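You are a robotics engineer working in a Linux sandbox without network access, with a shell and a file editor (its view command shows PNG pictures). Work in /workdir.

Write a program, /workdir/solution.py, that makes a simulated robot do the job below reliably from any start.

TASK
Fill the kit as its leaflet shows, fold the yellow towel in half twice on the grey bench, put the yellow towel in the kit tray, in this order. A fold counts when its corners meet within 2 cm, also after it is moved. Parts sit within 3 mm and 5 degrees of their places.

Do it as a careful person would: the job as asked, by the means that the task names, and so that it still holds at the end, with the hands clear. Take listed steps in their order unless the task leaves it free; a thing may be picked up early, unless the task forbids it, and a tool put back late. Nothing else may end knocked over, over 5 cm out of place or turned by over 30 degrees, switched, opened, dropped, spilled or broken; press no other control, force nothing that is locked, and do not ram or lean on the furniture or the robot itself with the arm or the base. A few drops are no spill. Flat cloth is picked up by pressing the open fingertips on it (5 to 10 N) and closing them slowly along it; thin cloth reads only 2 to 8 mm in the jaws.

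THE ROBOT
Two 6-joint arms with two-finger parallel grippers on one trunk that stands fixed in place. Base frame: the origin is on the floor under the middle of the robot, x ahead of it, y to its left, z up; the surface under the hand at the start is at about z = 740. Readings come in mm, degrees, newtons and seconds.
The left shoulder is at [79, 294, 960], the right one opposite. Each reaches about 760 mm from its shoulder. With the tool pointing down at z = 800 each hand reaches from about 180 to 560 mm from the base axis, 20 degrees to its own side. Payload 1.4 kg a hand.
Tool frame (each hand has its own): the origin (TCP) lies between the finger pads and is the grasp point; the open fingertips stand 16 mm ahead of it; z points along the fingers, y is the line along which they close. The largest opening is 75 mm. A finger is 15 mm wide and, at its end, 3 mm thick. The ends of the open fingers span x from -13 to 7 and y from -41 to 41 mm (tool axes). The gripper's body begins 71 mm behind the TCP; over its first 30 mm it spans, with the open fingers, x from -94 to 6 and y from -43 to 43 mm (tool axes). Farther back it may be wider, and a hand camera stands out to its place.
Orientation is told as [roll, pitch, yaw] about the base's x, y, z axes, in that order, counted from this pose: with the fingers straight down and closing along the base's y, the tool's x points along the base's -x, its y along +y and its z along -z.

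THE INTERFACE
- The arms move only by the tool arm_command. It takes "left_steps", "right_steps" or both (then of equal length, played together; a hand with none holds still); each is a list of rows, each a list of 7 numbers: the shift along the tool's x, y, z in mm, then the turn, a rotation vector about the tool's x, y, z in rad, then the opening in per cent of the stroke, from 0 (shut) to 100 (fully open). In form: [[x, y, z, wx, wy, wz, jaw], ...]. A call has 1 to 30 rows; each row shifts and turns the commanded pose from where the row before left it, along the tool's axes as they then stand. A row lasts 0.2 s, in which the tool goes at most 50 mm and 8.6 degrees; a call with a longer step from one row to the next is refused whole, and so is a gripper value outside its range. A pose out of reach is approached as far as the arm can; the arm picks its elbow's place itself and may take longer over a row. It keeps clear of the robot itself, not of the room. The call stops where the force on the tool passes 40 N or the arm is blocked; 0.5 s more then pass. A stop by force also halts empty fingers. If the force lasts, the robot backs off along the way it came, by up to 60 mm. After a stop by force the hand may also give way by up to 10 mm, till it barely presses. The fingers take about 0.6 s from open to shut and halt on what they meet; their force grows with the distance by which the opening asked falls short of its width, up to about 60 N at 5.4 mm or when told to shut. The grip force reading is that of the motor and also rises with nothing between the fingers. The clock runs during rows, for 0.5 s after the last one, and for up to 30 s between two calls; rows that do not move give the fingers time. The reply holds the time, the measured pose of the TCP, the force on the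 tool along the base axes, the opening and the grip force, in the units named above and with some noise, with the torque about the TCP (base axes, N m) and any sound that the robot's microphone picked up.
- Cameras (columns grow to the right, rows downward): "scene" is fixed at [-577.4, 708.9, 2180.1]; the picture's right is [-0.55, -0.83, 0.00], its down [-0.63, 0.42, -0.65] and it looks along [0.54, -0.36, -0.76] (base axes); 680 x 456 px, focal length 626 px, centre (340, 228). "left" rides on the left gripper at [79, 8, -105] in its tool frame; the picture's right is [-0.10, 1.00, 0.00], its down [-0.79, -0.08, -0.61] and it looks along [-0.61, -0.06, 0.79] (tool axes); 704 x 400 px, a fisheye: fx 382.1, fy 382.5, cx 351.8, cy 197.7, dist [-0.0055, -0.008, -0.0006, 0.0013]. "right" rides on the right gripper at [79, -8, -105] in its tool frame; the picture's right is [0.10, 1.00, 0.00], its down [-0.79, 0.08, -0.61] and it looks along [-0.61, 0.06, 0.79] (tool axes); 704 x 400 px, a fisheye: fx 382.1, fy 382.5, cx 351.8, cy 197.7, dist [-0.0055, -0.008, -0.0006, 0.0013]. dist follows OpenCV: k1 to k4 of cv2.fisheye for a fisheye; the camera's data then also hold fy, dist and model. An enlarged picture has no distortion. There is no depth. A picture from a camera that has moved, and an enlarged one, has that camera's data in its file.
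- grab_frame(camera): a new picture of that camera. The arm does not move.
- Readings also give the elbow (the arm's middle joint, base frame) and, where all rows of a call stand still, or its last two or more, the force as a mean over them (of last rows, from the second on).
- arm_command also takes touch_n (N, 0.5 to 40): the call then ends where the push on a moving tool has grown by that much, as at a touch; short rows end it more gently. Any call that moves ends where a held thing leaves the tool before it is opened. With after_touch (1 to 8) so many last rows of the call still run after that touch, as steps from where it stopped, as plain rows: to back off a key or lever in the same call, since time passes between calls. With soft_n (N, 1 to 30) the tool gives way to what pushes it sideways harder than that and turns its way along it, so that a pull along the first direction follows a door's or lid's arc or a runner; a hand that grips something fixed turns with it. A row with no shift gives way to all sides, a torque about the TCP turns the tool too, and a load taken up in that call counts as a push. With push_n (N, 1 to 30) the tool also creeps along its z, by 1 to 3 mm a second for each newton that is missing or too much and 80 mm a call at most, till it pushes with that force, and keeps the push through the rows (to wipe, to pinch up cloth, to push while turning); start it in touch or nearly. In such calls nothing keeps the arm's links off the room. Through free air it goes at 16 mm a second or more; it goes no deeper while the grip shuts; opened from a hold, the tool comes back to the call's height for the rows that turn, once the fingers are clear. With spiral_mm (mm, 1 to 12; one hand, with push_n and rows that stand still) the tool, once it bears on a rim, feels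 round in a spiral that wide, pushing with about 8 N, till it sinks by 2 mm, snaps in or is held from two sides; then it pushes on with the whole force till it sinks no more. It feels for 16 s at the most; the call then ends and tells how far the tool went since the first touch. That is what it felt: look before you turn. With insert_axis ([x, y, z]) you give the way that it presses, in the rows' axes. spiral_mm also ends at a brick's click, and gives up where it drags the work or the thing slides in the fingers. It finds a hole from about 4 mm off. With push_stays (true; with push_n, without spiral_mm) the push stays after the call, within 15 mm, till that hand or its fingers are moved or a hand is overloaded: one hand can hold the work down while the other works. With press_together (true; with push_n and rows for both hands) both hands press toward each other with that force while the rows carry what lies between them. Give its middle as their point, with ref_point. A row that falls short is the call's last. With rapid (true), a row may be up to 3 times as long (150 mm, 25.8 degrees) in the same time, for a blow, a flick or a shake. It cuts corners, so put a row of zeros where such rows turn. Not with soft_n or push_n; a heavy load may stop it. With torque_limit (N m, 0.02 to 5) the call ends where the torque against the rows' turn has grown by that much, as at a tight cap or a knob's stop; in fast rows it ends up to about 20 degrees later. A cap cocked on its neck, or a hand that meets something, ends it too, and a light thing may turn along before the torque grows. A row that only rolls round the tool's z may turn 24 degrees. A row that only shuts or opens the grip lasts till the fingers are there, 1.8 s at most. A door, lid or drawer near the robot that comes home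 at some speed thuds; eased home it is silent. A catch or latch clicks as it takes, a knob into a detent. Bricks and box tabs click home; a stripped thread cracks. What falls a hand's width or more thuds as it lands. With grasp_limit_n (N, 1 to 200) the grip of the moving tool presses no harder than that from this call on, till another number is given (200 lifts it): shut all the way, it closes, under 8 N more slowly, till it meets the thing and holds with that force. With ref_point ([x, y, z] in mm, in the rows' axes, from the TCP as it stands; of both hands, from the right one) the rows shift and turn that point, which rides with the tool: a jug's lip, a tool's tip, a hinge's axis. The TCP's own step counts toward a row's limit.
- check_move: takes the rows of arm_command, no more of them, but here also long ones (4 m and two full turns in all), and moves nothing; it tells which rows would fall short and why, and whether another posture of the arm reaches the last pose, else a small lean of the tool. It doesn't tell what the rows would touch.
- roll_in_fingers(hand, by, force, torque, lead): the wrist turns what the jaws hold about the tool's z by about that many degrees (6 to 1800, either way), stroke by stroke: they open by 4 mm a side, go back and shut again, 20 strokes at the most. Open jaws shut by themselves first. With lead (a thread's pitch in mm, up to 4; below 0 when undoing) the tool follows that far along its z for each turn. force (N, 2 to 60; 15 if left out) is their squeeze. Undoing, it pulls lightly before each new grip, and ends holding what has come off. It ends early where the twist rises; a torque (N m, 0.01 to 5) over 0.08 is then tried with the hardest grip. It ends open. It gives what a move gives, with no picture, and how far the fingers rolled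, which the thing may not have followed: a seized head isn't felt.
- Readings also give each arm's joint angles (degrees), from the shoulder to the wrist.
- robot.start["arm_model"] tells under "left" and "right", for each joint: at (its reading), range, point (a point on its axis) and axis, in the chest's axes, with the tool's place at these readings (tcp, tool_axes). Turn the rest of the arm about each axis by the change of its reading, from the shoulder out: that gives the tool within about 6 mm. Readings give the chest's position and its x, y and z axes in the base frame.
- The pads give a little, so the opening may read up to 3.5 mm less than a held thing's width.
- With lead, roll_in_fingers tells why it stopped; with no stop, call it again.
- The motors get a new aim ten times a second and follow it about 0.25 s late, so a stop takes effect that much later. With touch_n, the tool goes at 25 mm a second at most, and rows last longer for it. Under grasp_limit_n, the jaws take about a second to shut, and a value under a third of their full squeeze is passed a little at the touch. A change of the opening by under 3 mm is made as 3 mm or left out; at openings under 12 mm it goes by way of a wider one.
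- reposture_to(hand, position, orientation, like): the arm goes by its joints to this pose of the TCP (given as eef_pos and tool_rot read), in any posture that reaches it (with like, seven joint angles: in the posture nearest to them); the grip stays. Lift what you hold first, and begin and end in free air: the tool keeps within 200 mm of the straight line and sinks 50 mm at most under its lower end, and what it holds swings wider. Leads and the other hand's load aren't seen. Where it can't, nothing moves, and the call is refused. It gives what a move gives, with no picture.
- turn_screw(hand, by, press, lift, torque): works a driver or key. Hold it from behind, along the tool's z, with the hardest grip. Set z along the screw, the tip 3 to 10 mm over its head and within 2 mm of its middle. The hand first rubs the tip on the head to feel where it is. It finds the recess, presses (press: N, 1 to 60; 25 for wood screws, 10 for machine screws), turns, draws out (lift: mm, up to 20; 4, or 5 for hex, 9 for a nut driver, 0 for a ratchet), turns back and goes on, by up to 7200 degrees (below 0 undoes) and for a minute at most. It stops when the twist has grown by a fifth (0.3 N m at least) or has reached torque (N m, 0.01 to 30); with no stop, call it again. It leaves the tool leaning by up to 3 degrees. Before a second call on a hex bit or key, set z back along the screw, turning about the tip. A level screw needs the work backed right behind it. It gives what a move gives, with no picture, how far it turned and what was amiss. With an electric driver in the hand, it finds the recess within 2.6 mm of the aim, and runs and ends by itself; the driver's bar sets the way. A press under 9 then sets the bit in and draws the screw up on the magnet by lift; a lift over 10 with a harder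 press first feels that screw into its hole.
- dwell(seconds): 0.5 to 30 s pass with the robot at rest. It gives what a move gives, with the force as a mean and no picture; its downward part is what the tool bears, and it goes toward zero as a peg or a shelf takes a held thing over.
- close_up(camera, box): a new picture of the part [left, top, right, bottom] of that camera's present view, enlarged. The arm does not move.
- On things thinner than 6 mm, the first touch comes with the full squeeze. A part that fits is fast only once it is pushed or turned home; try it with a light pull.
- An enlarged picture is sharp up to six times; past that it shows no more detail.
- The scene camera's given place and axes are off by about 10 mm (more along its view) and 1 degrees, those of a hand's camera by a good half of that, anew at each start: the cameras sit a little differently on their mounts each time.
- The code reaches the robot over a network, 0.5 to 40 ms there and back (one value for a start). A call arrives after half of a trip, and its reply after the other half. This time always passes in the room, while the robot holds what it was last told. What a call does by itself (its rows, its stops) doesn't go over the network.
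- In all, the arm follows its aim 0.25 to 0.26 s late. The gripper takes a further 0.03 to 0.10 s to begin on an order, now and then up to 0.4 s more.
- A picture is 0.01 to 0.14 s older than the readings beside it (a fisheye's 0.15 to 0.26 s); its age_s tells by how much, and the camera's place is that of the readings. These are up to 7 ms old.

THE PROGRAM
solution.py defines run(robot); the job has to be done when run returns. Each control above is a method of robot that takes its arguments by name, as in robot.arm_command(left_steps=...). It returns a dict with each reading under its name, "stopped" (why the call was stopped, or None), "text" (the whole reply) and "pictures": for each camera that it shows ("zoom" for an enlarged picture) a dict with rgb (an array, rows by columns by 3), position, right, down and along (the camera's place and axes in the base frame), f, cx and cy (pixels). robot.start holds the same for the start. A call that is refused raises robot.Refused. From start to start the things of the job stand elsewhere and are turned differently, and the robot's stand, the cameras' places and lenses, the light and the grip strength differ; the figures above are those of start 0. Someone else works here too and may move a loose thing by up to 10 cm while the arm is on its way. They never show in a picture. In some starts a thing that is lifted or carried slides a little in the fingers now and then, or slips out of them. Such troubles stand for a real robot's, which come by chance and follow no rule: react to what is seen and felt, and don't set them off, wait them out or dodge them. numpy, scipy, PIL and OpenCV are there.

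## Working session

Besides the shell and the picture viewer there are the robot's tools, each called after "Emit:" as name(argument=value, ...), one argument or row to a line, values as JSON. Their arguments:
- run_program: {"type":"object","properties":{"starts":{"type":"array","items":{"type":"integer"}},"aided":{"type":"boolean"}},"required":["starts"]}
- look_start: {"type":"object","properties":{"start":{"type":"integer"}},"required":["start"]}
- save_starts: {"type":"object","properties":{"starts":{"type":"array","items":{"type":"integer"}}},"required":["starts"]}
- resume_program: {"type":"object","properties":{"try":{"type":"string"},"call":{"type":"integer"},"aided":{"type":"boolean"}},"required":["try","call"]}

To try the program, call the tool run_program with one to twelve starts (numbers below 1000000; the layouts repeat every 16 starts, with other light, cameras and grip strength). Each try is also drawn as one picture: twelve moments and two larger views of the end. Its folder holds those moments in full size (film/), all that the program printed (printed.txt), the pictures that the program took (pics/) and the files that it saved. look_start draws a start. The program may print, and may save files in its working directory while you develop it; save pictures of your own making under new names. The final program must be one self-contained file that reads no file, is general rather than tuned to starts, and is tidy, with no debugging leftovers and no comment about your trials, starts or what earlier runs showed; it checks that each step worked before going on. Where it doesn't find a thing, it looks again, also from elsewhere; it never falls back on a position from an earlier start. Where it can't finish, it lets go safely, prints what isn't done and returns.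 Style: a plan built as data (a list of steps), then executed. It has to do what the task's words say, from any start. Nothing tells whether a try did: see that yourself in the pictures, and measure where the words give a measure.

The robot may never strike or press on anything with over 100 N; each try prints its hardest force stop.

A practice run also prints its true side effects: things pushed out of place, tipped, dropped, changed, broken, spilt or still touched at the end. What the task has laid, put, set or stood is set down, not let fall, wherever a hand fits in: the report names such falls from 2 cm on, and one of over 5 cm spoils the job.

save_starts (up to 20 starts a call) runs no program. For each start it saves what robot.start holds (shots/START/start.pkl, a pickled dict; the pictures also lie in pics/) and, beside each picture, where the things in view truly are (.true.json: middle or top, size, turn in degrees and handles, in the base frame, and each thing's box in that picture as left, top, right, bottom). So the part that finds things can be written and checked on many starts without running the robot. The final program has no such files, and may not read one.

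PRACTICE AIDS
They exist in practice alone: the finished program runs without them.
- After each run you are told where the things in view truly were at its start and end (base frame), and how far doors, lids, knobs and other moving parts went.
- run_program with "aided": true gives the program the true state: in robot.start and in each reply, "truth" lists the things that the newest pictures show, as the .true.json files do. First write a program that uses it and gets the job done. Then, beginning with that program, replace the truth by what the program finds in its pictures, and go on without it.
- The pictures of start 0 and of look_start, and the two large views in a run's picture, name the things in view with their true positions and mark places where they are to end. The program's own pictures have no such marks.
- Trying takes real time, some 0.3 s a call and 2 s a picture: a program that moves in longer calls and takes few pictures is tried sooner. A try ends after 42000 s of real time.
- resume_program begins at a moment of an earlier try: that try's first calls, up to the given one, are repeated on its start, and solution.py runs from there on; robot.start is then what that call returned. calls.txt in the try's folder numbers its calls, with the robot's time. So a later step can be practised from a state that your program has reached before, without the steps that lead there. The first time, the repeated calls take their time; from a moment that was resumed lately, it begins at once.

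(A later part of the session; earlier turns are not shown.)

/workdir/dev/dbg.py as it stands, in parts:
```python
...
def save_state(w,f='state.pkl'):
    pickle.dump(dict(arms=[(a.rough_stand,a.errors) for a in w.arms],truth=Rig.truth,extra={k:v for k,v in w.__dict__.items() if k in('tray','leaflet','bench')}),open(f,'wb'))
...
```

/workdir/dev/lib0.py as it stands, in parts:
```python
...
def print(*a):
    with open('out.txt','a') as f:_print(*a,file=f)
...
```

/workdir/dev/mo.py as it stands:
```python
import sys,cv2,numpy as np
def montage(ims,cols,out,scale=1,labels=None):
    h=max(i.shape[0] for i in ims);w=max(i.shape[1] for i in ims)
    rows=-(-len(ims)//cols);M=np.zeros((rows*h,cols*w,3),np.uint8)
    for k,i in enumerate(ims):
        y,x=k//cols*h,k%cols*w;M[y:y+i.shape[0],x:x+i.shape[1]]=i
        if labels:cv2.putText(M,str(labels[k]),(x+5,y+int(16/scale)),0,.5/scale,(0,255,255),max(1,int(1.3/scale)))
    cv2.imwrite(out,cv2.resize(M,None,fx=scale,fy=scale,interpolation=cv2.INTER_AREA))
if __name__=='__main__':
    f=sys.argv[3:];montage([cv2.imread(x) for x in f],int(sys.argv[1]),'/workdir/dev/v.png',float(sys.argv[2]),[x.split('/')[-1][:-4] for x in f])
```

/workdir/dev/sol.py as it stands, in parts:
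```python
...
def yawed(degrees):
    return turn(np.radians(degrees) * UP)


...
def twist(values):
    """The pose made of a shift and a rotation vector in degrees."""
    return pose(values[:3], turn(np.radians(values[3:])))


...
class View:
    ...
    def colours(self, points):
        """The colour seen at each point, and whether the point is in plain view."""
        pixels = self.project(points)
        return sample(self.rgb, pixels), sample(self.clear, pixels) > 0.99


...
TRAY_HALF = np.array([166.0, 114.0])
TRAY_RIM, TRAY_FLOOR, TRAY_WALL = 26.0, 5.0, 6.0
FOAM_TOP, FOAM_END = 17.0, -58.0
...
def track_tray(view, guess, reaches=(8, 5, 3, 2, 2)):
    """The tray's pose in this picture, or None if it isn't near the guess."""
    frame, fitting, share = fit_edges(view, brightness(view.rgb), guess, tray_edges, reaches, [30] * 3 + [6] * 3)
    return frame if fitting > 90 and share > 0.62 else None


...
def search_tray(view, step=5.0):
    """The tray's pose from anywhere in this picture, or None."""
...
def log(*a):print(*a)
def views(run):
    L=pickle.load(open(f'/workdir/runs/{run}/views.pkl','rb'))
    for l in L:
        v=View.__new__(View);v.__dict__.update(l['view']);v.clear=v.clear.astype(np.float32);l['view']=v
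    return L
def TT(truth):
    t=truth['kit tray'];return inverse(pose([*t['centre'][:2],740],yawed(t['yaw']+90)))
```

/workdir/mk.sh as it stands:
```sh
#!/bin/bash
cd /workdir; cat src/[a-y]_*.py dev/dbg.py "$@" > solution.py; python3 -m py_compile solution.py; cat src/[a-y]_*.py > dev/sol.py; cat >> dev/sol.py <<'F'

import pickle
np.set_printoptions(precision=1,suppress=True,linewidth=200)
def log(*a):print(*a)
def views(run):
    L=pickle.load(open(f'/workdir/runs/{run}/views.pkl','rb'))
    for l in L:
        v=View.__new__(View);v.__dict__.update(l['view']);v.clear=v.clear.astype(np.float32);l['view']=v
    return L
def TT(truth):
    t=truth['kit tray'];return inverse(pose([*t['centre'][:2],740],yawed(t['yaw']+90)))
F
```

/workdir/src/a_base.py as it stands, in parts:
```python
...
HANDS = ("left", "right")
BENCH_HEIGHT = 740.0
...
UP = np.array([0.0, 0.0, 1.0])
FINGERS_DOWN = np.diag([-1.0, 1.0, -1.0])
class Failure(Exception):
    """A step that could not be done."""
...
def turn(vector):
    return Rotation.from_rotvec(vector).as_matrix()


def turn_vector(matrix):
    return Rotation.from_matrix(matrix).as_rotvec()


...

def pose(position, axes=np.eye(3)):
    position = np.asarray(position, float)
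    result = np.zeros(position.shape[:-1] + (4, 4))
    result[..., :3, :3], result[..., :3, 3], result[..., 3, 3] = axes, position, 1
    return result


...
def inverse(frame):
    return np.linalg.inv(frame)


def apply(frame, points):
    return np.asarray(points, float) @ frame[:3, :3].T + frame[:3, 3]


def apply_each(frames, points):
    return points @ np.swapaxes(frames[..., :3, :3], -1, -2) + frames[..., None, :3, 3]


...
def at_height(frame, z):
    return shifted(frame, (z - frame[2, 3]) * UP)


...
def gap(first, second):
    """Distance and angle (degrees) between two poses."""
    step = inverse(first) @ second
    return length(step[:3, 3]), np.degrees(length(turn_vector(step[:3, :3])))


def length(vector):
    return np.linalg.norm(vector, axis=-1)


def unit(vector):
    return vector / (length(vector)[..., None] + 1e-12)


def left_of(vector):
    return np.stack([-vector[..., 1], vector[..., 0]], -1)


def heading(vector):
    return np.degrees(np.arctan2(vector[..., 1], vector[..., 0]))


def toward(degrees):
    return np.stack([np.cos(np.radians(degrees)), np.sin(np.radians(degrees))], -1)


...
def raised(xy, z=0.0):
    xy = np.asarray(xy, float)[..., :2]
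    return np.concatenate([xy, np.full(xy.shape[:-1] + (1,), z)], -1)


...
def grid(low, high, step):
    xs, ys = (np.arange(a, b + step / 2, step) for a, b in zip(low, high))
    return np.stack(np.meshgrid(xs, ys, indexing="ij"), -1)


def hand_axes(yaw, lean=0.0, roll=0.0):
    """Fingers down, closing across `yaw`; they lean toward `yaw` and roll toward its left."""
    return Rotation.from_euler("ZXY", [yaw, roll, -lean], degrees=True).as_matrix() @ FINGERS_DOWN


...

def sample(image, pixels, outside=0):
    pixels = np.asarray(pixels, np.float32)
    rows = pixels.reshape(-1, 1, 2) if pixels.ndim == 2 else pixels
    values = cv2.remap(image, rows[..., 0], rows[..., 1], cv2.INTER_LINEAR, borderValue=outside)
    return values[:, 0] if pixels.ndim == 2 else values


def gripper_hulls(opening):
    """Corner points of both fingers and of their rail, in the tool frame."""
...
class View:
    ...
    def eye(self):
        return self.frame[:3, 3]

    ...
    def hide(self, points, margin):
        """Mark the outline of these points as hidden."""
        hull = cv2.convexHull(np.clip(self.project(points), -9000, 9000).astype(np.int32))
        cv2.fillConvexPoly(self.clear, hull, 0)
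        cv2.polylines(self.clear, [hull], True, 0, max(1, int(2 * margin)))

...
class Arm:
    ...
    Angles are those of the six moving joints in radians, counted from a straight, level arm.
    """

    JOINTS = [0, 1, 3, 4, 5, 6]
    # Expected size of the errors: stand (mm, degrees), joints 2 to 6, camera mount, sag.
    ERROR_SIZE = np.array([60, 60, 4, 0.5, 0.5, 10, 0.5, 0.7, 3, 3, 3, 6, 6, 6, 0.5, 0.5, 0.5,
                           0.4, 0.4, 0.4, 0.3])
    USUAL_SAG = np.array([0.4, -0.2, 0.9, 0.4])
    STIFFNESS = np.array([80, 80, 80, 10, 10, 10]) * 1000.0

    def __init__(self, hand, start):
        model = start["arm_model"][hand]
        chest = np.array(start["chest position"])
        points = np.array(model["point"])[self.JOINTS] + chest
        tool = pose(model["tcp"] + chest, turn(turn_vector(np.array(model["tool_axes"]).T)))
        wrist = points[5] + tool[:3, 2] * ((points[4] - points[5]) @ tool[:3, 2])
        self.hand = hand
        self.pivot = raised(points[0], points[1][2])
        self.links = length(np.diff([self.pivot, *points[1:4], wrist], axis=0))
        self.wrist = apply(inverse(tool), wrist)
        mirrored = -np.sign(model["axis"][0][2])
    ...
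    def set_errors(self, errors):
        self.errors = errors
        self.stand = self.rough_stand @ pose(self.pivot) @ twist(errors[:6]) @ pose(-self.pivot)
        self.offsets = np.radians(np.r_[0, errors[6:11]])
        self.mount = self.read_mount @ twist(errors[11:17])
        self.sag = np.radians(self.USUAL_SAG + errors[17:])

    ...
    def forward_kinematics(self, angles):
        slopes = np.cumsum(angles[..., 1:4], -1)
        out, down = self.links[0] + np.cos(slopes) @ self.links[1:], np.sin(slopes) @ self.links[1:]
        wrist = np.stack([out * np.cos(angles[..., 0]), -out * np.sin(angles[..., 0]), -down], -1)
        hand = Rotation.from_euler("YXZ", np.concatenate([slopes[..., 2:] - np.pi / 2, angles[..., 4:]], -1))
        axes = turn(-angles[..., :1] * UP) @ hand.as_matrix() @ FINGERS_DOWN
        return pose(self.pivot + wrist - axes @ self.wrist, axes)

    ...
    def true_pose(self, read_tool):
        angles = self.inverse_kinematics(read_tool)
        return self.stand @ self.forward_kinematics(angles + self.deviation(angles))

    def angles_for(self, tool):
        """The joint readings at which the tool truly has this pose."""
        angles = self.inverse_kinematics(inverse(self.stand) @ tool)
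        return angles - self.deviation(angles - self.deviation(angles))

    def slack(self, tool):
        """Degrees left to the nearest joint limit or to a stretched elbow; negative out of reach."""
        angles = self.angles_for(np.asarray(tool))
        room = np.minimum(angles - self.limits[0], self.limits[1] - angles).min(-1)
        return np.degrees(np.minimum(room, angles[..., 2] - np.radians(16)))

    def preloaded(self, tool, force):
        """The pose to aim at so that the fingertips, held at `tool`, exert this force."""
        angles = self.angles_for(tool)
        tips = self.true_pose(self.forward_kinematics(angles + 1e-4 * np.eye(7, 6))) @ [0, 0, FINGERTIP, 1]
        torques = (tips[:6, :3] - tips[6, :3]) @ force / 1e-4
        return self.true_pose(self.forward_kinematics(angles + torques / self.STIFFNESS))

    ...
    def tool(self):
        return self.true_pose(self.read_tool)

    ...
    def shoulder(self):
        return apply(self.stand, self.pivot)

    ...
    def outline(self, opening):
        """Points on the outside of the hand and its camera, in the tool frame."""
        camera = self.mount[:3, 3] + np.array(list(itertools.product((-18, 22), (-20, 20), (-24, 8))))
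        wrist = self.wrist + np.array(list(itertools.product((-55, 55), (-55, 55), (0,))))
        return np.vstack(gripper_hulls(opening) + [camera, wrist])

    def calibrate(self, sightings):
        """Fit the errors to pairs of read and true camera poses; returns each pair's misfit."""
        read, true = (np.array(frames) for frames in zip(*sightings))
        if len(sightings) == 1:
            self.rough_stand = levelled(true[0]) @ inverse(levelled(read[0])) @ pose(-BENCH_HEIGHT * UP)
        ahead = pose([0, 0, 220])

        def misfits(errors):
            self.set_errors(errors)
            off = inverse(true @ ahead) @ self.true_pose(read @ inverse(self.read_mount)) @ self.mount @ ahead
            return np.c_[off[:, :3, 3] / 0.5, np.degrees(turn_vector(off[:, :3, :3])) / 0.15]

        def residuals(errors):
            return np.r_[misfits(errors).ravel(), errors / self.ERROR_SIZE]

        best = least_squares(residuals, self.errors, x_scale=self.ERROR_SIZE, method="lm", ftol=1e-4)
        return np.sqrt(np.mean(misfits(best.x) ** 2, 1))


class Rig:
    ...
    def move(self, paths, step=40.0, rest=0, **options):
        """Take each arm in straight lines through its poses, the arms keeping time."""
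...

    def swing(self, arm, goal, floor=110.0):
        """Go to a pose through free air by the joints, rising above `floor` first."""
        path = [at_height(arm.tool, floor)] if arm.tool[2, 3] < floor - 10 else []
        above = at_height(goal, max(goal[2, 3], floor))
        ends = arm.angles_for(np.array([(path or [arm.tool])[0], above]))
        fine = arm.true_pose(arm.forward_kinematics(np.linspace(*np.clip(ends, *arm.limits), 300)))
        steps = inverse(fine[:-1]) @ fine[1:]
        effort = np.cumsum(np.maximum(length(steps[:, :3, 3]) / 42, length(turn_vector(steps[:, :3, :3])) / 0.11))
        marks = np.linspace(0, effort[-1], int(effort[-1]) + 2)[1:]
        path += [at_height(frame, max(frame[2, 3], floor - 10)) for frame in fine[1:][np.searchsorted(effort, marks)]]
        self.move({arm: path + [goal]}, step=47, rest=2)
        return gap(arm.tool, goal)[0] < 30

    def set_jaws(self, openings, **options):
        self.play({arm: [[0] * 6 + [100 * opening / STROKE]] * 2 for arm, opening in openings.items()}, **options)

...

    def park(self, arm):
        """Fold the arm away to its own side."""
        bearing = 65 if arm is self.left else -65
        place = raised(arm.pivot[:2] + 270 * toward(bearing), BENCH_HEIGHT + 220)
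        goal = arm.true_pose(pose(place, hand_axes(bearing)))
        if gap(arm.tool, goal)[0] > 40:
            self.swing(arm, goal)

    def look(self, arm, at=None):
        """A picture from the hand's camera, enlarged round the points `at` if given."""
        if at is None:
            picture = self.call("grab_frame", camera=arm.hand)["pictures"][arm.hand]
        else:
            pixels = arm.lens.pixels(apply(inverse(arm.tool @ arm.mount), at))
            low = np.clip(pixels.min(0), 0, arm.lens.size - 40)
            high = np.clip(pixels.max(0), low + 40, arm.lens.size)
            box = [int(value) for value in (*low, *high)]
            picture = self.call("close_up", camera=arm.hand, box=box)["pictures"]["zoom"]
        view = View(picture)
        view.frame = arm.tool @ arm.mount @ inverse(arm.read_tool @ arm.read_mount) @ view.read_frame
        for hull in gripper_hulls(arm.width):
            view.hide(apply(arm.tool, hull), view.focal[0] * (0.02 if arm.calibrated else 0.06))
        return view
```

```bash
cd /workdir && python3 - <<'E'
import re
s=open('src/a_base.py').read()
s=s.replace('''    STIFFNESS = np.array([80, 80, 80, 10, 10, 10]) * 1000.0
''','''    STIFFNESS = np.array([80, 80, 80, 10, 10, 10]) * 1000.0
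    # Balls (tool frame x, y, z, radius) that the robot keeps off its own body.
    GUARD = np.array([[x, side * y, z, radius] for side in (-1, 1) for x, y, z, radius in (
        (-9, 3, 4, 32), (-80, 27, -65, 27), (-5, 35, -58, 21), (91, 9, -127, 12), (-45, 0, -168, 35))])
''')
s=s.replace('''    def preloaded(self''','''    def body_room(self, tool):
        """Distance of the hand from the robot's own platform, shoulders and mast."""
        x, y, z = np.moveaxis(apply_each(inverse(self.stand) @ tool, self.GUARD[:, :3]), -1, 0)
        platform = outside(x - 158, abs(y) - 432, abs(z - 828) - 33)
        shoulders = outside(np.hypot(x - 60, abs(y) - 300) - 55, abs(z - 920) - 60)
        return (np.min([platform, shoulders, np.hypot(x, y) - 60], 0) - self.GUARD[:, 3]).min(-1)

    def preloaded(self''')
s=s.replace('''def left_of(vector):''','''def outside(*excesses):
    """Distance from a box, given how far a point lies beyond each pair of its faces."""
    excess = np.stack(np.broadcast_arrays(*excesses), -1)
    return length(np.maximum(excess, 0)) + np.minimum(excess.max(-1), 0)


def left_of(vector):''')
s=s.replace("def sample(image, pixels, outside=0):","def sample(image, pixels):").replace(", cv2.INTER_LINEAR, borderValue=outside)",", cv2.INTER_LINEAR)")
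s=s.replace('''    return Rotation.from_euler("ZXY", [yaw, roll, -lean], degrees=True).as_matrix() @ FINGERS_DOWN''','''    angles = np.stack(np.broadcast_arrays(yaw, roll, np.negative(lean)), -1)
    return Rotation.from_euler("ZXY", angles, degrees=True).as_matrix() @ FINGERS_DOWN''')
s=s.replace('''def pose(position, axes=np.eye(3)):
    position = np.asarray(position, float)
    result = np.zeros(position.shape[:-1] + (4, 4))''','''def pose(position, axes=np.eye(3)):
    result = np.zeros(np.broadcast_shapes(np.shape(position)[:-1], axes.shape[:-2]) + (4, 4))''')
a=s.index("    def swing(self");b=s.index("    def set_jaws")
s=s[:a]+s[b:]
a=s.index("    def park(self");b=s.index("    def look(self")
s=s[:a]+s[b:]
s=s.replace('''    def calibrate(self, sightings):''','''    def joint_path(self, tools):
        """Poses a row apart that lead through these poses with the joints turning evenly."""
        corners = np.clip(self.angles_for(np.array(tools)), *self.limits)
        angles = np.vstack([np.linspace(*ends, 200) for ends in zip(corners, corners[1:])])
        fine = self.true_pose(self.forward_kinematics(angles))
        steps = inverse(fine[:-1]) @ fine[1:]
        effort = np.cumsum(np.maximum(length(steps[:, :3, 3]) / 42, length(turn_vector(steps[:, :3, :3])) / 0.11))
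        return fine[1:][np.searchsorted(effort, np.linspace(0, effort[-1], int(effort[-1]) + 2)[1:])]

    def calibrate(self, sightings):''')
open('src/a_base.py','w').write(s)
E
cat > src/c_cell.py <<'E'


# ---------------------------------------------------------------- the workplace

class Workplace(Rig):
    """The robot together with what it knows of the bench."""

    def __init__(self, robot):
        super().__init__(robot)
        self.tray = np.eye(4)
        self.leaflet = None
        self.orders = []
        self.parts = []
        self.filled = set()
        self.random = np.random.default_rng(0)

    def leaflet_room(self, points):
        """Distance of points from the leaflet; till it is found, from all the space behind the tray."""
        if self.leaflet is None:
            return TRAY_HALF[0] + 0.25 * points[..., 2] - points[..., 0]
        foot, half_width = self.leaflet
        x, y, z = np.moveaxis(apply(inverse(foot), points), -1, 0)
        lean = np.radians(LEAFLET_LEAN)
        return outside(z * np.sin(lean) - x * np.cos(lean), abs(y) - half_width, z - LEAFLET_HEIGHT)

    def drawn_in(self, arm, bearing, z=200.0):
        return pose(raised(arm.shoulder[:2] + 300 * toward(bearing), z), hand_axes(bearing))

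    def swing(self, arm, goal, floor=110.0):
        """Go to a pose through free air above `floor`, drawing the hand in if the way is not clear."""
        first, last = (at_height(tool, max(tool[2, 3], floor)) for tool in (arm.tool, goal))
        bearings = [arm.bearing(tool[:3, 3]) for tool in (first, last)]
        near, far = (self.drawn_in(arm, bearing, floor + 20) for bearing in bearings)
        high = [self.drawn_in(arm, bearing) for bearing in bearings]
        routes = []
        for detour in ([], [near], [far], high[:1], high[1:], high):
            path = arm.joint_path([first, *detour, last])
            path[:, 2, 3] = np.maximum(path[:, 2, 3], floor)
            room = np.minimum(self.leaflet_room(apply_each(path, arm.outline(arm.width))).min(1) - 45,
                              arm.body_room(path) - 5)
            routes.append((np.maximum(-room, 0).max() + 4 * len(routes), path))
        path = min(routes, key=lambda route: route[0])[1]
        self.move({arm: [first, *path, goal]}, step=47, rest=2)
        return gap(arm.tool, goal)[0] < 30

    def park(self, arm):
        """Fold the arm away to its own side."""
        goal = self.drawn_in(arm, heading(arm.stand[:3, 0]) + (65 if arm is self.left else -65), 220)
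        if gap(arm.tool, goal)[0] > 40:
            self.swing(arm, goal)

    def lookouts(self, arm, count=30000):
        """A random choice of tool poses in free air from which the camera can look round."""
        bearing = np.radians(self.random.uniform(-110, 110, count))
        reach, z = self.random.uniform(170, 620, count), self.random.uniform(110, 400, count)
        places = np.c_[arm.pivot[:2] + reach[:, None] * toward(np.degrees(bearing)), BENCH_HEIGHT + z]
        wrists = self.random.uniform([-65, -45, -110], [20, 45, 110], (count, 3))
        axes = turn(bearing[:, None] * UP) @ Rotation.from_euler("YXZ", wrists, degrees=True).as_matrix()
        tools = arm.stand @ pose(places, axes @ FINGERS_DOWN)
        tools = tools[arm.slack(tools) > 5]
        points = apply_each(tools, arm.outline(arm.width))
        free = (points[..., 2] > 90) & (self.leaflet_room(points) > 45)
        return tools[free.all(1) & (arm.body_room(tools) > 35)]

    @staticmethod
    def in_sight(arm, tools, points, border=12):
        """For each tool pose, which of the points its camera would have in plain view."""
        lens = arm.lens
        lens.frame, lens.clear = arm.mount, np.ones_like(lens.clear)
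        for hull in gripper_hulls(arm.width):
            lens.hide(hull, border + 8)
        pixels = lens.pixels(apply_each(inverse(tools @ arm.mount), points))
        inside = ((pixels > border) & (pixels < lens.size - border)).all(-1)
        columns, rows = np.moveaxis(np.clip(pixels, 0, lens.size - 1).astype(int), -1, 0)
        return inside & (lens.clear[rows, columns] > 0)

    def face(self, arm, points, border=20, within=400, normal=UP, steepness=0.7):
        """Take the camera to where it sees most of the points well; returns which it sees."""
        tools = self.lookouts(arm)
        sight = (tools @ arm.mount)[:, None, :3, 3] - points
        squareness = unit(sight) @ normal
        seen = self.in_sight(arm, tools, points, border) & (length(sight) < within) & (squareness > steepness)
        effort = length(arm.angles_for(tools) - arm.angles_for(arm.tool))
        best = np.argmax((seen * (1 + squareness)).mean(1) - 0.02 * effort)
        if seen[best].any():
            self.swing(arm, tools[best])
        return seen[best]

    def survey(self, arm, points, most, **wishes):
        """Pictures that between them show the points."""
        for _ in range(most):
            seen = self.face(arm, points, **wishes)
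            if seen.any():
                yield self.look(arm)
            if seen.all() or not seen.any():
                return
            points = points[~seen]


def find_tray(work):
    """Look round for the tray, and found the bench frame on it."""
    work.set_jaws({arm: 0 for arm in work.arms})
    work.park(work.left)
    arm = work.right
    for reach, bearing in itertools.product((260, 350), (30, -10, 55, -45)):
        place = raised(arm.shoulder[:2] + reach * toward(bearing), 230)
        work.move({arm: arm.joint_path([arm.tool, pose(place, hand_axes(bearing - 25))])}, step=47, rest=2)
        view = work.look(arm)
        tray = search_tray(view)
        if tray is not None:
            arm.calibrate([(view.read_frame, inverse(tray) @ view.frame)])
            work.left.rough_stand = arm.rough_stand
            work.left.set_errors(work.left.errors)
            return
    raise Failure("the kit tray is nowhere to be seen")


def foam_marks(work):
    return apply(work.tray, raised(grid([-160, -108], [-52, 108], 27), FOAM_TOP)).reshape(-1, 3)


def calibrate_arm(work, hand, wanted=10):
    """Learn the arm's errors by looking at the tray from many postures."""
    arm, other = work.arms if hand == "left" else work.arms[::-1]
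    work.park(other)
    marks = foam_marks(work)
    sightings, visited = [], [arm.angles_for(arm.tool)]
    for _ in range(3 * wanted):
        tools = work.lookouts(arm)
        sight = (tools @ arm.mount)[:, :3, 3] - marks.mean(0)
        tools = tools[(length(sight) < 400) & (unit(sight)[:, 2] > 0.7)]
        tools = tools[np.argsort(-work.in_sight(arm, tools, marks, 20).mean(1), kind="stable")[:60]]
        angles = arm.angles_for(tools)
        novelty = length((angles[:, None] - visited) * [2, 1, 1, 1, 1.5, 0.7]).min(1)
        visited.append(angles[np.argmax(novelty)])
        work.swing(arm, tools[np.argmax(novelty)])
        view = work.look(arm)
        tray = track_tray(view, work.tray, (14, 9, 6, 4, 3, 2, 2)) if sightings else None
        tray = search_tray(view) if tray is None else tray
        if tray is None:
            log('cal lost')
            continue
        sightings.append((view.read_frame, work.tray @ inverse(tray) @ view.frame))
        misfit = arm.calibrate(sightings)
        if misfit.max() > 4:
            log('cal pop', hand, len(sightings), misfit.round(1))
            sightings.pop(int(np.argmax(misfit)))
            arm.calibrate(sightings)
        if len(sightings) == wanted:
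            log('cal', hand, misfit.round(1))
            arm.calibrated = True
            return
    raise Failure(f"the {hand} arm could not be calibrated on the tray")
E
cat > src/d_leaflet.py <<'E'


# ---------------------------------------------------------------- the leaflet

LEAFLET_LEAN, LEAFLET_HEIGHT = 25.0, 275.0
E
cat > dev/m1.py <<'E'
@guarded
def run(robot):
    w=Workplace(robot)
    find_tray(w);log('found')
    for h in HANDS:
        calibrate_arm(w,h)
    for a in w.arms:log(a.hand,a.errors,'stand',(inverse(TT())@a.stand@pose(a.pivot))[:3,3])
    save_state(w)
    w.tag='leaf';a=w.right
    P=raised(grid([180,-300],[240,340],40)).reshape(-1,3)
    for v in w.survey(a,P,2,within=700,steepness=.3):pass
    w.tag='parts'
    P=raised(grid([-180,-420],[240,-140],40),20).reshape(-1,3)
    for v in w.survey(a,P,4,border=45,within=420):pass
    log('done')
E
./mk.sh dev/m1.py
```

```text
(no output)
```

Emit:
run_program(
  starts=[0,7,13,5],
  aided=true,
)

```text
start 0: the program ran to its end; ended at 165 s after 65 calls; force stops 0; side effects: none; picture: runs/034_start0/film.png
truly, at the start (base frame, mm): red plum stamp middle [372.0, -189.0, 760.0], turned 6.0 degrees; blue wave stamp middle [398.0, -303.0, 760.0], turned 167.0 degrees; green pine stamp middle [606.0, -168.0, 760.0], turned 37.0 degrees; purple iris stamp middle [316.0, -292.0, 760.0], turned 147.0 degrees; red ink jar middle [464.0, -340.0, 760.0], turned 137.0 degrees; blue ink jar middle [444.0, -231.0, 760.0], turned 59.0 degrees; green ink jar middle [509.0, -223.0, 760.0], turned 87.0 degrees; yellow towel middle [476.0, 320.0, 761.0], its own corners [[503.0, 335.0, 741.0], [512.0, 238.0, 748.0], [498.0, 262.0, 789.0], [377.0, 364.0, 741.0]], 28%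 lying open; grey bench top [585.0, 180.0, 740.0], turned 90.0 degrees; kit tray top [499.0, -5.0, 745.0], turned 90.0 degrees; kit tray middle [445.0, -5.0, 753.0], turned -90.0 degrees
truly, at the end (base frame, mm): red plum stamp middle [372.0, -189.0, 760.0], turned 6.0 degrees; blue wave stamp middle [398.0, -303.0, 760.0], turned 167.0 degrees; green pine stamp middle [606.0, -168.0, 760.0], turned 37.0 degrees; purple iris stamp middle [316.0, -292.0, 760.0], turned 147.0 degrees; red ink jar middle [464.0, -340.0, 760.0], turned 137.0 degrees; blue ink jar middle [444.0, -231.0, 760.0], turned 59.0 degrees; green ink jar middle [509.0, -223.0, 760.0], turned 87.0 degrees; yellow towel middle [476.0, 320.0, 761.0], its own corners [[503.0, 335.0, 741.0], [512.0, 238.0, 748.0], [498.0, 262.0, 789.0], [377.0, 364.0, 741.0]], 28% lying open; grey bench top [585.0, 180.0, 740.0], turned 90.0 degrees; kit tray top [499.0, -5.0, 745.0], turned 90.0 degrees; kit tray middle [445.0, -5.0, 753.0], turned -90.0 degrees

start 7: the program ran to its end; ended at 162 s after 62 calls; force stops 0; side effects: none; picture: runs/034_start7/film.png
truly, at the start (base frame, mm): red plum stamp middle [451.0, -370.0, 760.0], turned 154.0 degrees; blue wave stamp middle [568.0, -199.0, 760.0], turned -55.0 degrees; green pine stamp middle [654.0, -255.0, 760.0], turned 27.0 degrees; purple iris stamp middle [410.0, -156.0, 760.0], turned -72.0 degrees; red ink jar middle [733.0, -232.0, 760.0], turned -146.0 degrees; blue ink jar middle [547.0, -281.0, 760.0], turned 126.0 degrees; green ink jar middle [435.0, -262.0, 760.0], turned 105.0 degrees; yellow towel middle [435.0, 380.0, 759.0], its own corners [[459.0, 392.0, 741.0], [424.0, 289.0, 741.0], [448.0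, 324.0, 782.0], [360.0, 477.0, 741.0]], 24% lying open; grey bench top [635.0, 180.0, 740.0], turned 90.0 degrees; kit tray top [549.0, -5.0, 745.0], turned 90.0 degrees; kit tray middle [495.0, -5.0, 753.0], turned -90.0 degrees
truly, at the end (base frame, mm): red plum stamp middle [451.0, -370.0, 760.0], turned 154.0 degrees; blue wave stamp middle [568.0, -199.0, 760.0], turned -55.0 degrees; green pine stamp middle [654.0, -255.0, 760.0], turned 27.0 degrees; purple iris stamp middle [410.0, -156.0, 760.0], turned -72.0 degrees; red ink jar middle [733.0, -232.0, 760.0], turned -146.0 degrees; blue ink jar middle [547.0, -281.0, 760.0], turned 126.0 degrees; green ink jar middle [435.0, -262.0, 760.0], turned 105.0 degrees; yellow towel middle [435.0, 380.0, 759.0], its own corners [[459.0, 392.0, 741.0], [424.0, 289.0, 741.0], [448.0, 324.0, 782.0], [360.0, 477.0, 741.0]], 24% lying open; grey bench top [635.0, 180.0, 740.0], turned 90.0 degrees; kit tray top [549.0, -5.0, 745.0], turned 90.0 degrees; kit tray middle [495.0, -5.0, 753.0], turned -90.0 degrees

start 13: the program ran to its end; ended at 178 s after 64 calls; force stops 0; side effects: none; picture: runs/034_start13/film.png
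truly, at the start (base frame, mm): red plum stamp middle [718.0, -157.0, 760.0], turned -113.0 degrees; blue wave stamp middle [350.0, -208.0, 760.0], turned 11.0 degrees; green pine stamp middle [687.0, -241.0, 760.0], turned -31.0 degrees; purple iris stamp middle [463.0, -267.0, 760.0], turned -54.0 degrees; red ink jar middle [565.0, -260.0, 760.0], turned 40.0 degrees; blue ink jar middle [496.0, -368.0, 760.0], turned 31.0 degrees; green ink jar middle [362.0, -284.0, 760.0], turned -12.0 degrees; yellow towel middle [428.0, 282.0, 761.0], its own corners [[457.0, 287.0, 741.0], [433.0, 188.0, 755.0], [425.0, 210.0, 794.0], [332.0, 401.0, 741.0]], 28% lying open; grey bench top [585.0, 130.0, 740.0], turned 90.0 degrees; kit tray top [499.0, -55.0, 745.0], turned 90.0 degrees; kit tray middle [445.0, -55.0, 753.0], turned -90.0 degrees
truly, at the end (base frame, mm): red plum stamp middle [718.0, -157.0, 760.0], turned -113.0 degrees; blue wave stamp middle [350.0, -208.0, 760.0], turned 11.0 degrees; green pine stamp middle [687.0, -241.0, 760.0], turned -31.0 degrees; purple iris stamp middle [463.0, -267.0, 760.0], turned -54.0 degrees; red ink jar middle [565.0, -260.0, 760.0], turned 40.0 degrees; blue ink jar middle [496.0, -368.0, 760.0], turned 31.0 degrees; green ink jar middle [362.0, -284.0, 760.0], turned -12.0 degrees; yellow towel middle [428.0, 282.0, 761.0], its own corners [[457.0, 287.0, 741.0], [433.0, 188.0, 755.0], [425.0, 210.0, 794.0], [332.0, 401.0, 741.0]], 28% lying open; grey bench top [585.0, 130.0, 740.0], turned 90.0 degrees; kit tray top [499.0, -55.0, 745.0], turned 90.0 degrees; kit tray middle [445.0, -55.0, 753.0], turned -90.0 degrees

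start 5: the program ran to its end; ended at 169 s after 66 calls; force stops 0; side effects: none; picture: runs/034_start5/film.png
truly, at the start (base frame, mm): red plum stamp middle [360.0, -205.0, 760.0], turned 173.0 degrees; blue wave stamp middle [273.0, -396.0, 760.0], turned -114.0 degrees; green pine stamp middle [244.0, -330.0, 760.0], turned 126.0 degrees; purple iris stamp middle [524.0, -206.0, 760.0], turned -83.0 degrees; red ink jar middle [461.0, -218.0, 760.0], turned -39.0 degrees; blue ink jar middle [389.0, -298.0, 760.0], turned 16.0 degrees; green ink jar middle [490.0, -306.0, 760.0], turned -45.0 degrees; yellow towel middle [417.0, 367.0, 758.0], its own corners [[447.0, 371.0, 741.0], [404.0, 270.0, 746.0], [405.0, 291.0, 772.0], [363.0, 505.0, 741.0]], 28% lying open; grey bench top [535.0, 130.0, 740.0], turned 90.0 degrees; kit tray top [449.0, -55.0, 745.0], turned 90.0 degrees; kit tray middle [395.0, -55.0, 753.0], turned -90.0 degrees; kit leaflet middle [687.0, 28.0, 873.0], turned -88.0 degrees
truly, at the end (base frame, mm): red plum stamp middle [360.0, -205.0, 760.0], turned 173.0 degrees; blue wave stamp middle [273.0, -396.0, 760.0], turned -114.0 degrees; green pine stamp middle [244.0, -330.0, 760.0], turned 126.0 degrees; purple iris stamp middle [524.0, -206.0, 760.0], turned -83.0 degrees; red ink jar middle [461.0, -218.0, 760.0], turned -39.0 degrees; blue ink jar middle [389.0, -298.0, 760.0], turned 16.0 degrees; green ink jar middle [490.0, -306.0, 760.0], turned -45.0 degrees; yellow towel middle [417.0, 367.0, 758.0], its own corners [[447.0, 371.0, 741.0], [404.0, 270.0, 746.0], [405.0, 291.0, 772.0], [363.0, 505.0, 741.0]], 28% lying open; grey bench top [535.0, 130.0, 740.0], turned 90.0 degrees; kit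 tray top [449.0, -55.0, 745.0], turned 90.0 degrees; kit tray middle [395.0, -55.0, 753.0], turned -90.0 degrees
```

```bash
cd /workdir && for d in $(ls -d runs/* | tail -4); do echo $d; cat $d/out.txt; done; cd dev; python3 -c "
from sol import *
from mo import montage
import os
ims=[]
for r in sorted(os.listdir('../runs'))[-4:]:
  ims+=[v['view'].rgb[...,::-1] for v in views(r) if v['tag'] in('parts','leaf')]
montage(ims,4,'v.png',.55)"
```

```text
runs/034_start0
[4 6s] found
[29 49s] cal left [1.4 0.9 0.7 0.6 0.5 0.9 0.9 0.8 1.1 0.7]
[54 96s] cal right [0.9 0.9 1.2 0.9 0.7 1.3 1.5 1.  1.1 1.2]
[54 96s] left [14.5  5.6 -1.4  0.2 -0.8 -1.7  0.3 -0.2 -0.5  1.1  2.  -2.8  1.7 -3.2  0.5  0.   0.  -0.  -0.1  0.  -0.2] stand [ 56.2 299.6 958.6]
[54 96s] right [-6.4 14.3 -0.6  0.1 -1.7 -3.8  1.   0.6 -0.5  1.2  1.   1.5 -0.7 -6.6 -0.1 -0.1 -0.2 -0.   0.   0.1  0.1] stand [  60.3 -301.2  959.4]
[65 115s] done
runs/034_start13
[4 7s] found
[28 51s] cal left [0.8 1.8 1.1 0.5 1.5 1.  0.6 0.6 1.1 1.1]
[51 98s] cal right [1.  0.8 1.  1.3 1.  1.2 1.  1.  1.5 1. ]
[51 98s] left [10.8  0.4 -0.8  0.3 -1.3 -2.   0.5  0.7  0.9 -0.3  2.7  1.4 -0.8  5.8  0.4  0.1 -0.  -0.   0.1 -0.3 -0. ] stand [ 65.8 302.8 959.3]
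[51 98s] right [10.6 -1.5 -3.1 -0.2 -1.1  1.3  0.4  0.3  2.   1.2 -1.3  1.3 -5.   9.9 -0.1  0.2  0.2  0.   0.  -0.2  0. ] stand [  68.9 -300.2  957. ]
[64 122s] done
runs/034_start5
[4 6s] found
[29 54s] cal left [0.7 1.3 0.8 1.1 1.  0.5 1.7 0.6 0.7 0.6]
[53 99s] cal right [1.5 1.  1.1 1.8 1.  1.1 1.5 1.  1.  1.1]
[53 99s] left [12.1 -4.8 -1.2  0.5 -0.9 -2.8  0.3 -0.3 -1.2 -0.2  2.5  3.3 12.1  5.1  0.2  0.2 -0.   0.   0.1 -0.3 -0.1] stand [ 52.3 301.3 958.8]
[53 99s] right [-0.3 14.5 -4.7 -0.3 -0.9 -1.8  0.1 -0.1  2.8 -1.6 -0.9  0.4 -3.2 -4.8 -0.2 -0.   0.  -0.  -0.3 -0.2 -0.2] stand [  70.8 -300.4  955.3]
[66 120s] done
runs/034_start7
[4 6s] found
[27 50s] cal left [1.2 1.6 1.3 0.8 0.9 0.9 2.  1.2 0.9 1.6]
[52 96s] cal right [0.8 1.1 1.2 0.2 0.7 0.9 1.1 0.9 0.6 1.1]
[52 96s] left [ -6.2 -22.   -0.    0.3  -1.    5.5   0.    0.9   0.    0.4  -1.1  -7.5  -2.8  -5.1   0.   -0.6  -0.3   0.2   0.2  -0.3  -0.1] stand [ 63.3 297.3 960.1]
[52 96s] right [-13.8   3.2  -3.   -0.2  -1.3  -4.6   0.7   0.1   1.7   2.4   1.9  -4.4   0.4   3.4   0.1  -0.4  -0.3   0.1   0.1  -0.2  -0. ] stand [  66.3 -301.7  957.1]
[62 114s] done
```

View /workdir/dev/v.png

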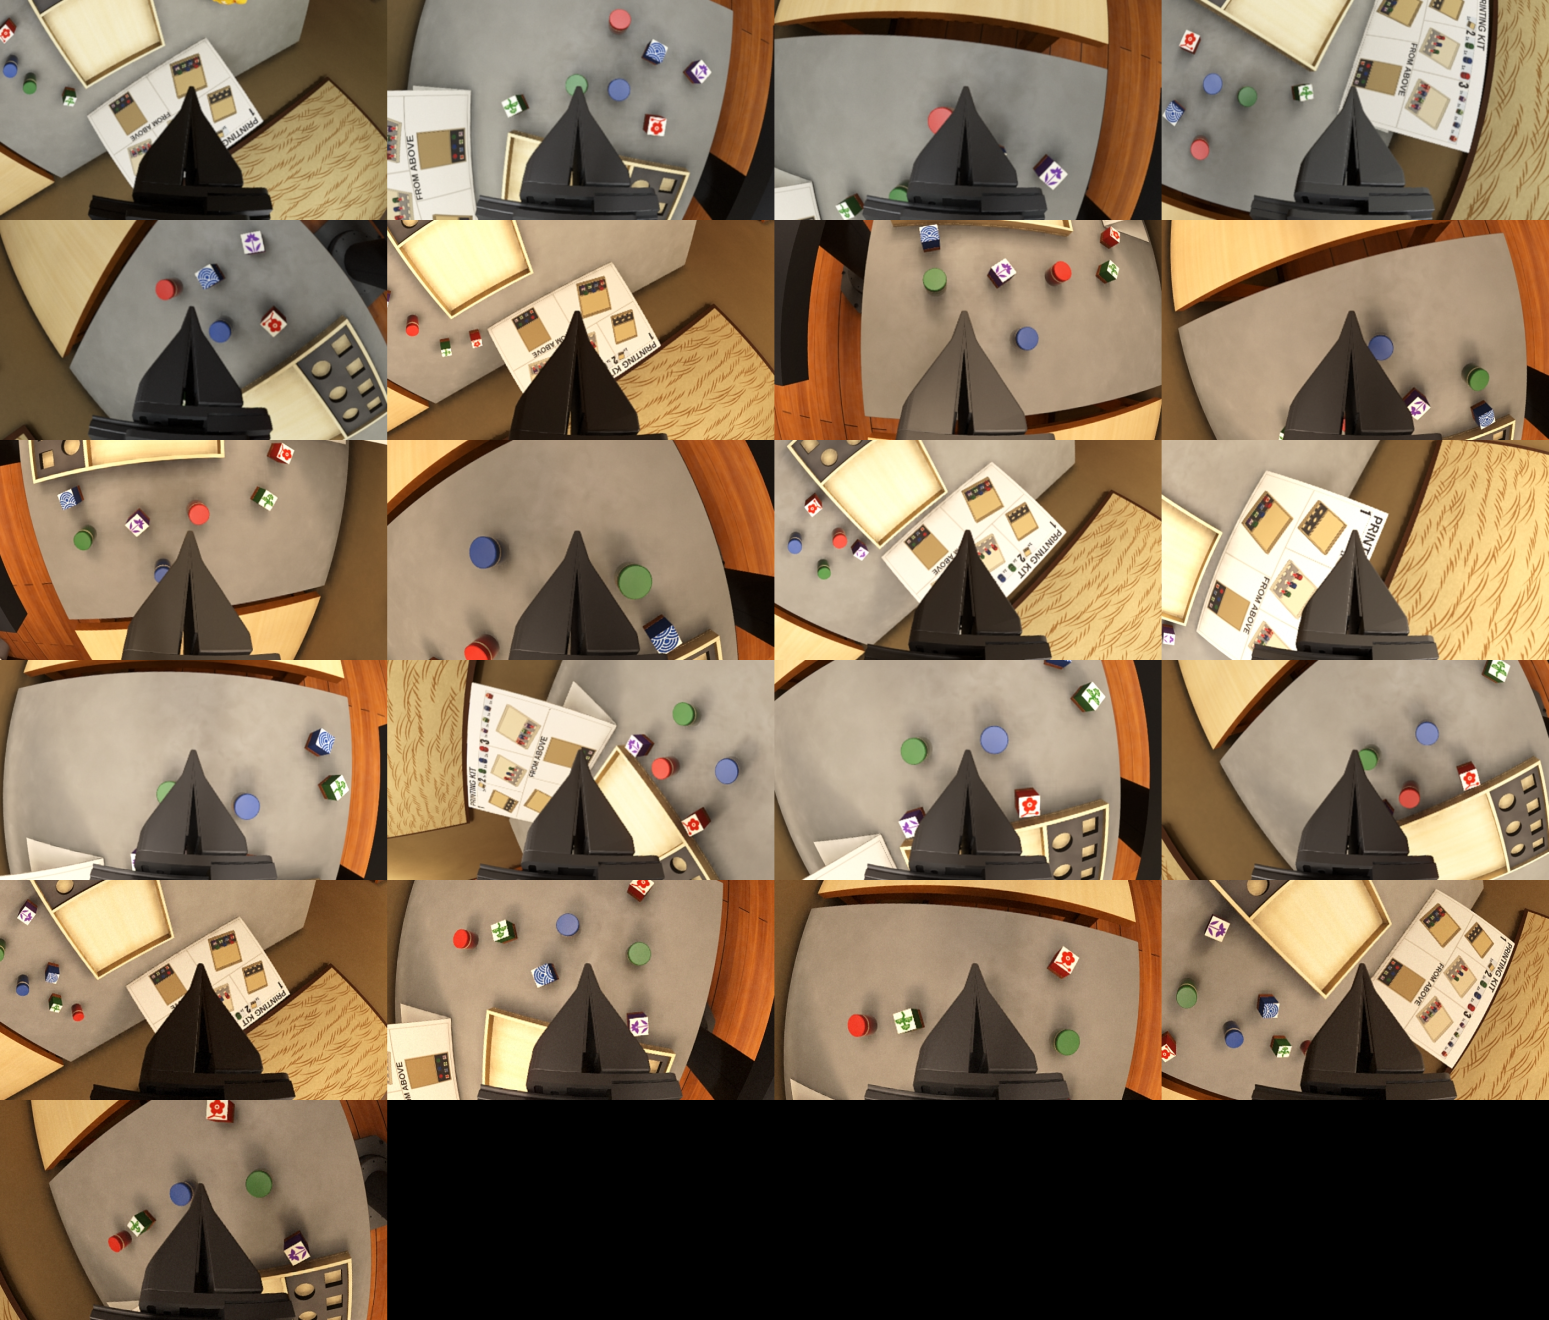

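```bash
cd /workdir && cat > src/d_leaflet.py <<'E'


# ---------------------------------------------------------------- the leaflet

LEAFLET_LEAN, LEAFLET_HEIGHT = 25.0, 275.0


def tray_box(tray):
    corners = np.array(list(itertools.product((-1, 1), (-1, 1), (0, 1))))
    return apply(tray, corners * [*TRAY_HALF, TRAY_RIM])


def leaflet_foot(views):
    """The longest straight step from grey to white behind the tray: its frame and half its length."""
    along = np.arange(-430.0, 520.0, 4.0)
    lines = np.array([pose([x, 0, 0], yawed(yaw)) for x in range(160, 330, 2) for yaw in range(-20, 21)])
    gain, count = 0, 0
    for view in views:
        (grey, near), (white, far) = (view.colours(apply_each(lines, along[:, None] * [0, 1, 0] + [x, 0, 0]))
                                      for x in (-6, 4))
        rise = np.log((white + 1.0) / (grey + 1.0)).min(-1)
        gain, count = gain + near * far * np.clip(rise - 0.14, -0.1, 0.1), count + near * far
    total = np.cumsum(np.where(count, gain / np.maximum(count, 1), -0.005), 1)
    line, last = np.unravel_index(np.argmax(total - np.minimum.accumulate(total, 1)), total.shape)
    first = np.argmin(total[line, :last + 1])
    return lines[line] @ pose([0, (along[first] + along[last]) / 2, 0]), (along[last] - along[first]) / 2
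E
./mk.sh dev/m1.py; cd dev; cat > t5.py <<'E'
from sol import *
from mo import montage
import os
ims=[]
for r in sorted(os.listdir('../runs'))[-4:]+['021_start12']:
    V=[v for v in views(r) if v['tag']=='leaf']
    for v in V:v['view'].hide(tray_box(np.eye(4)),2)
    F,h=leaflet_foot([v['view'] for v in V]);t=V[-1]['truth']
    print(r,F[:3,3],heading(F[:3,0]),h,(apply(TT(t),t['kit leaflet']['centre']),t['kit leaflet']['yaw'],t['kit leaflet']['size']) if 'kit leaflet' in t else '')
    g=grid([-10,-240],[330,240],1)[::-1,::-1]
    for lean in (20,25,30):
        P=apply(F@twist(np.array([0,0,0,0,lean,0.])),np.stack([0*g[...,0],g[...,1],g[...,0]],-1));ims.append(V[-1]['view'].colours(P)[0][...,::-1])
montage(ims,3,'v.png',.7)
E
python3 t5.py
```

```text
034_start0 [251.1  39.7   0. ] 7.0 214.0 (array([341.,  52., 133.]), -83.0, [420.0, 193.0, 265.0])
034_start13 [281.5 146.    0. ] 1.0 216.0 (array([371., 150., 133.]), -89.0, [420.0, 193.0, 265.0])
034_start5 [201.2  80.    0. ] 2.0 218.0 (array([292.,  83., 133.]), -88.0, [420.0, 193.0, 265.0])
034_start7 [250.9 143.2   0. ] 6.000000000000001 214.0 (array([339., 155., 133.]), -84.0, [420.0, 193.0, 265.0])
021_start12 [246.6 -51.7   0. ] -6.000000000000001 218.0 (array([333., -62., 133.]), -96.0, [420.0, 193.0, 265.0])
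```

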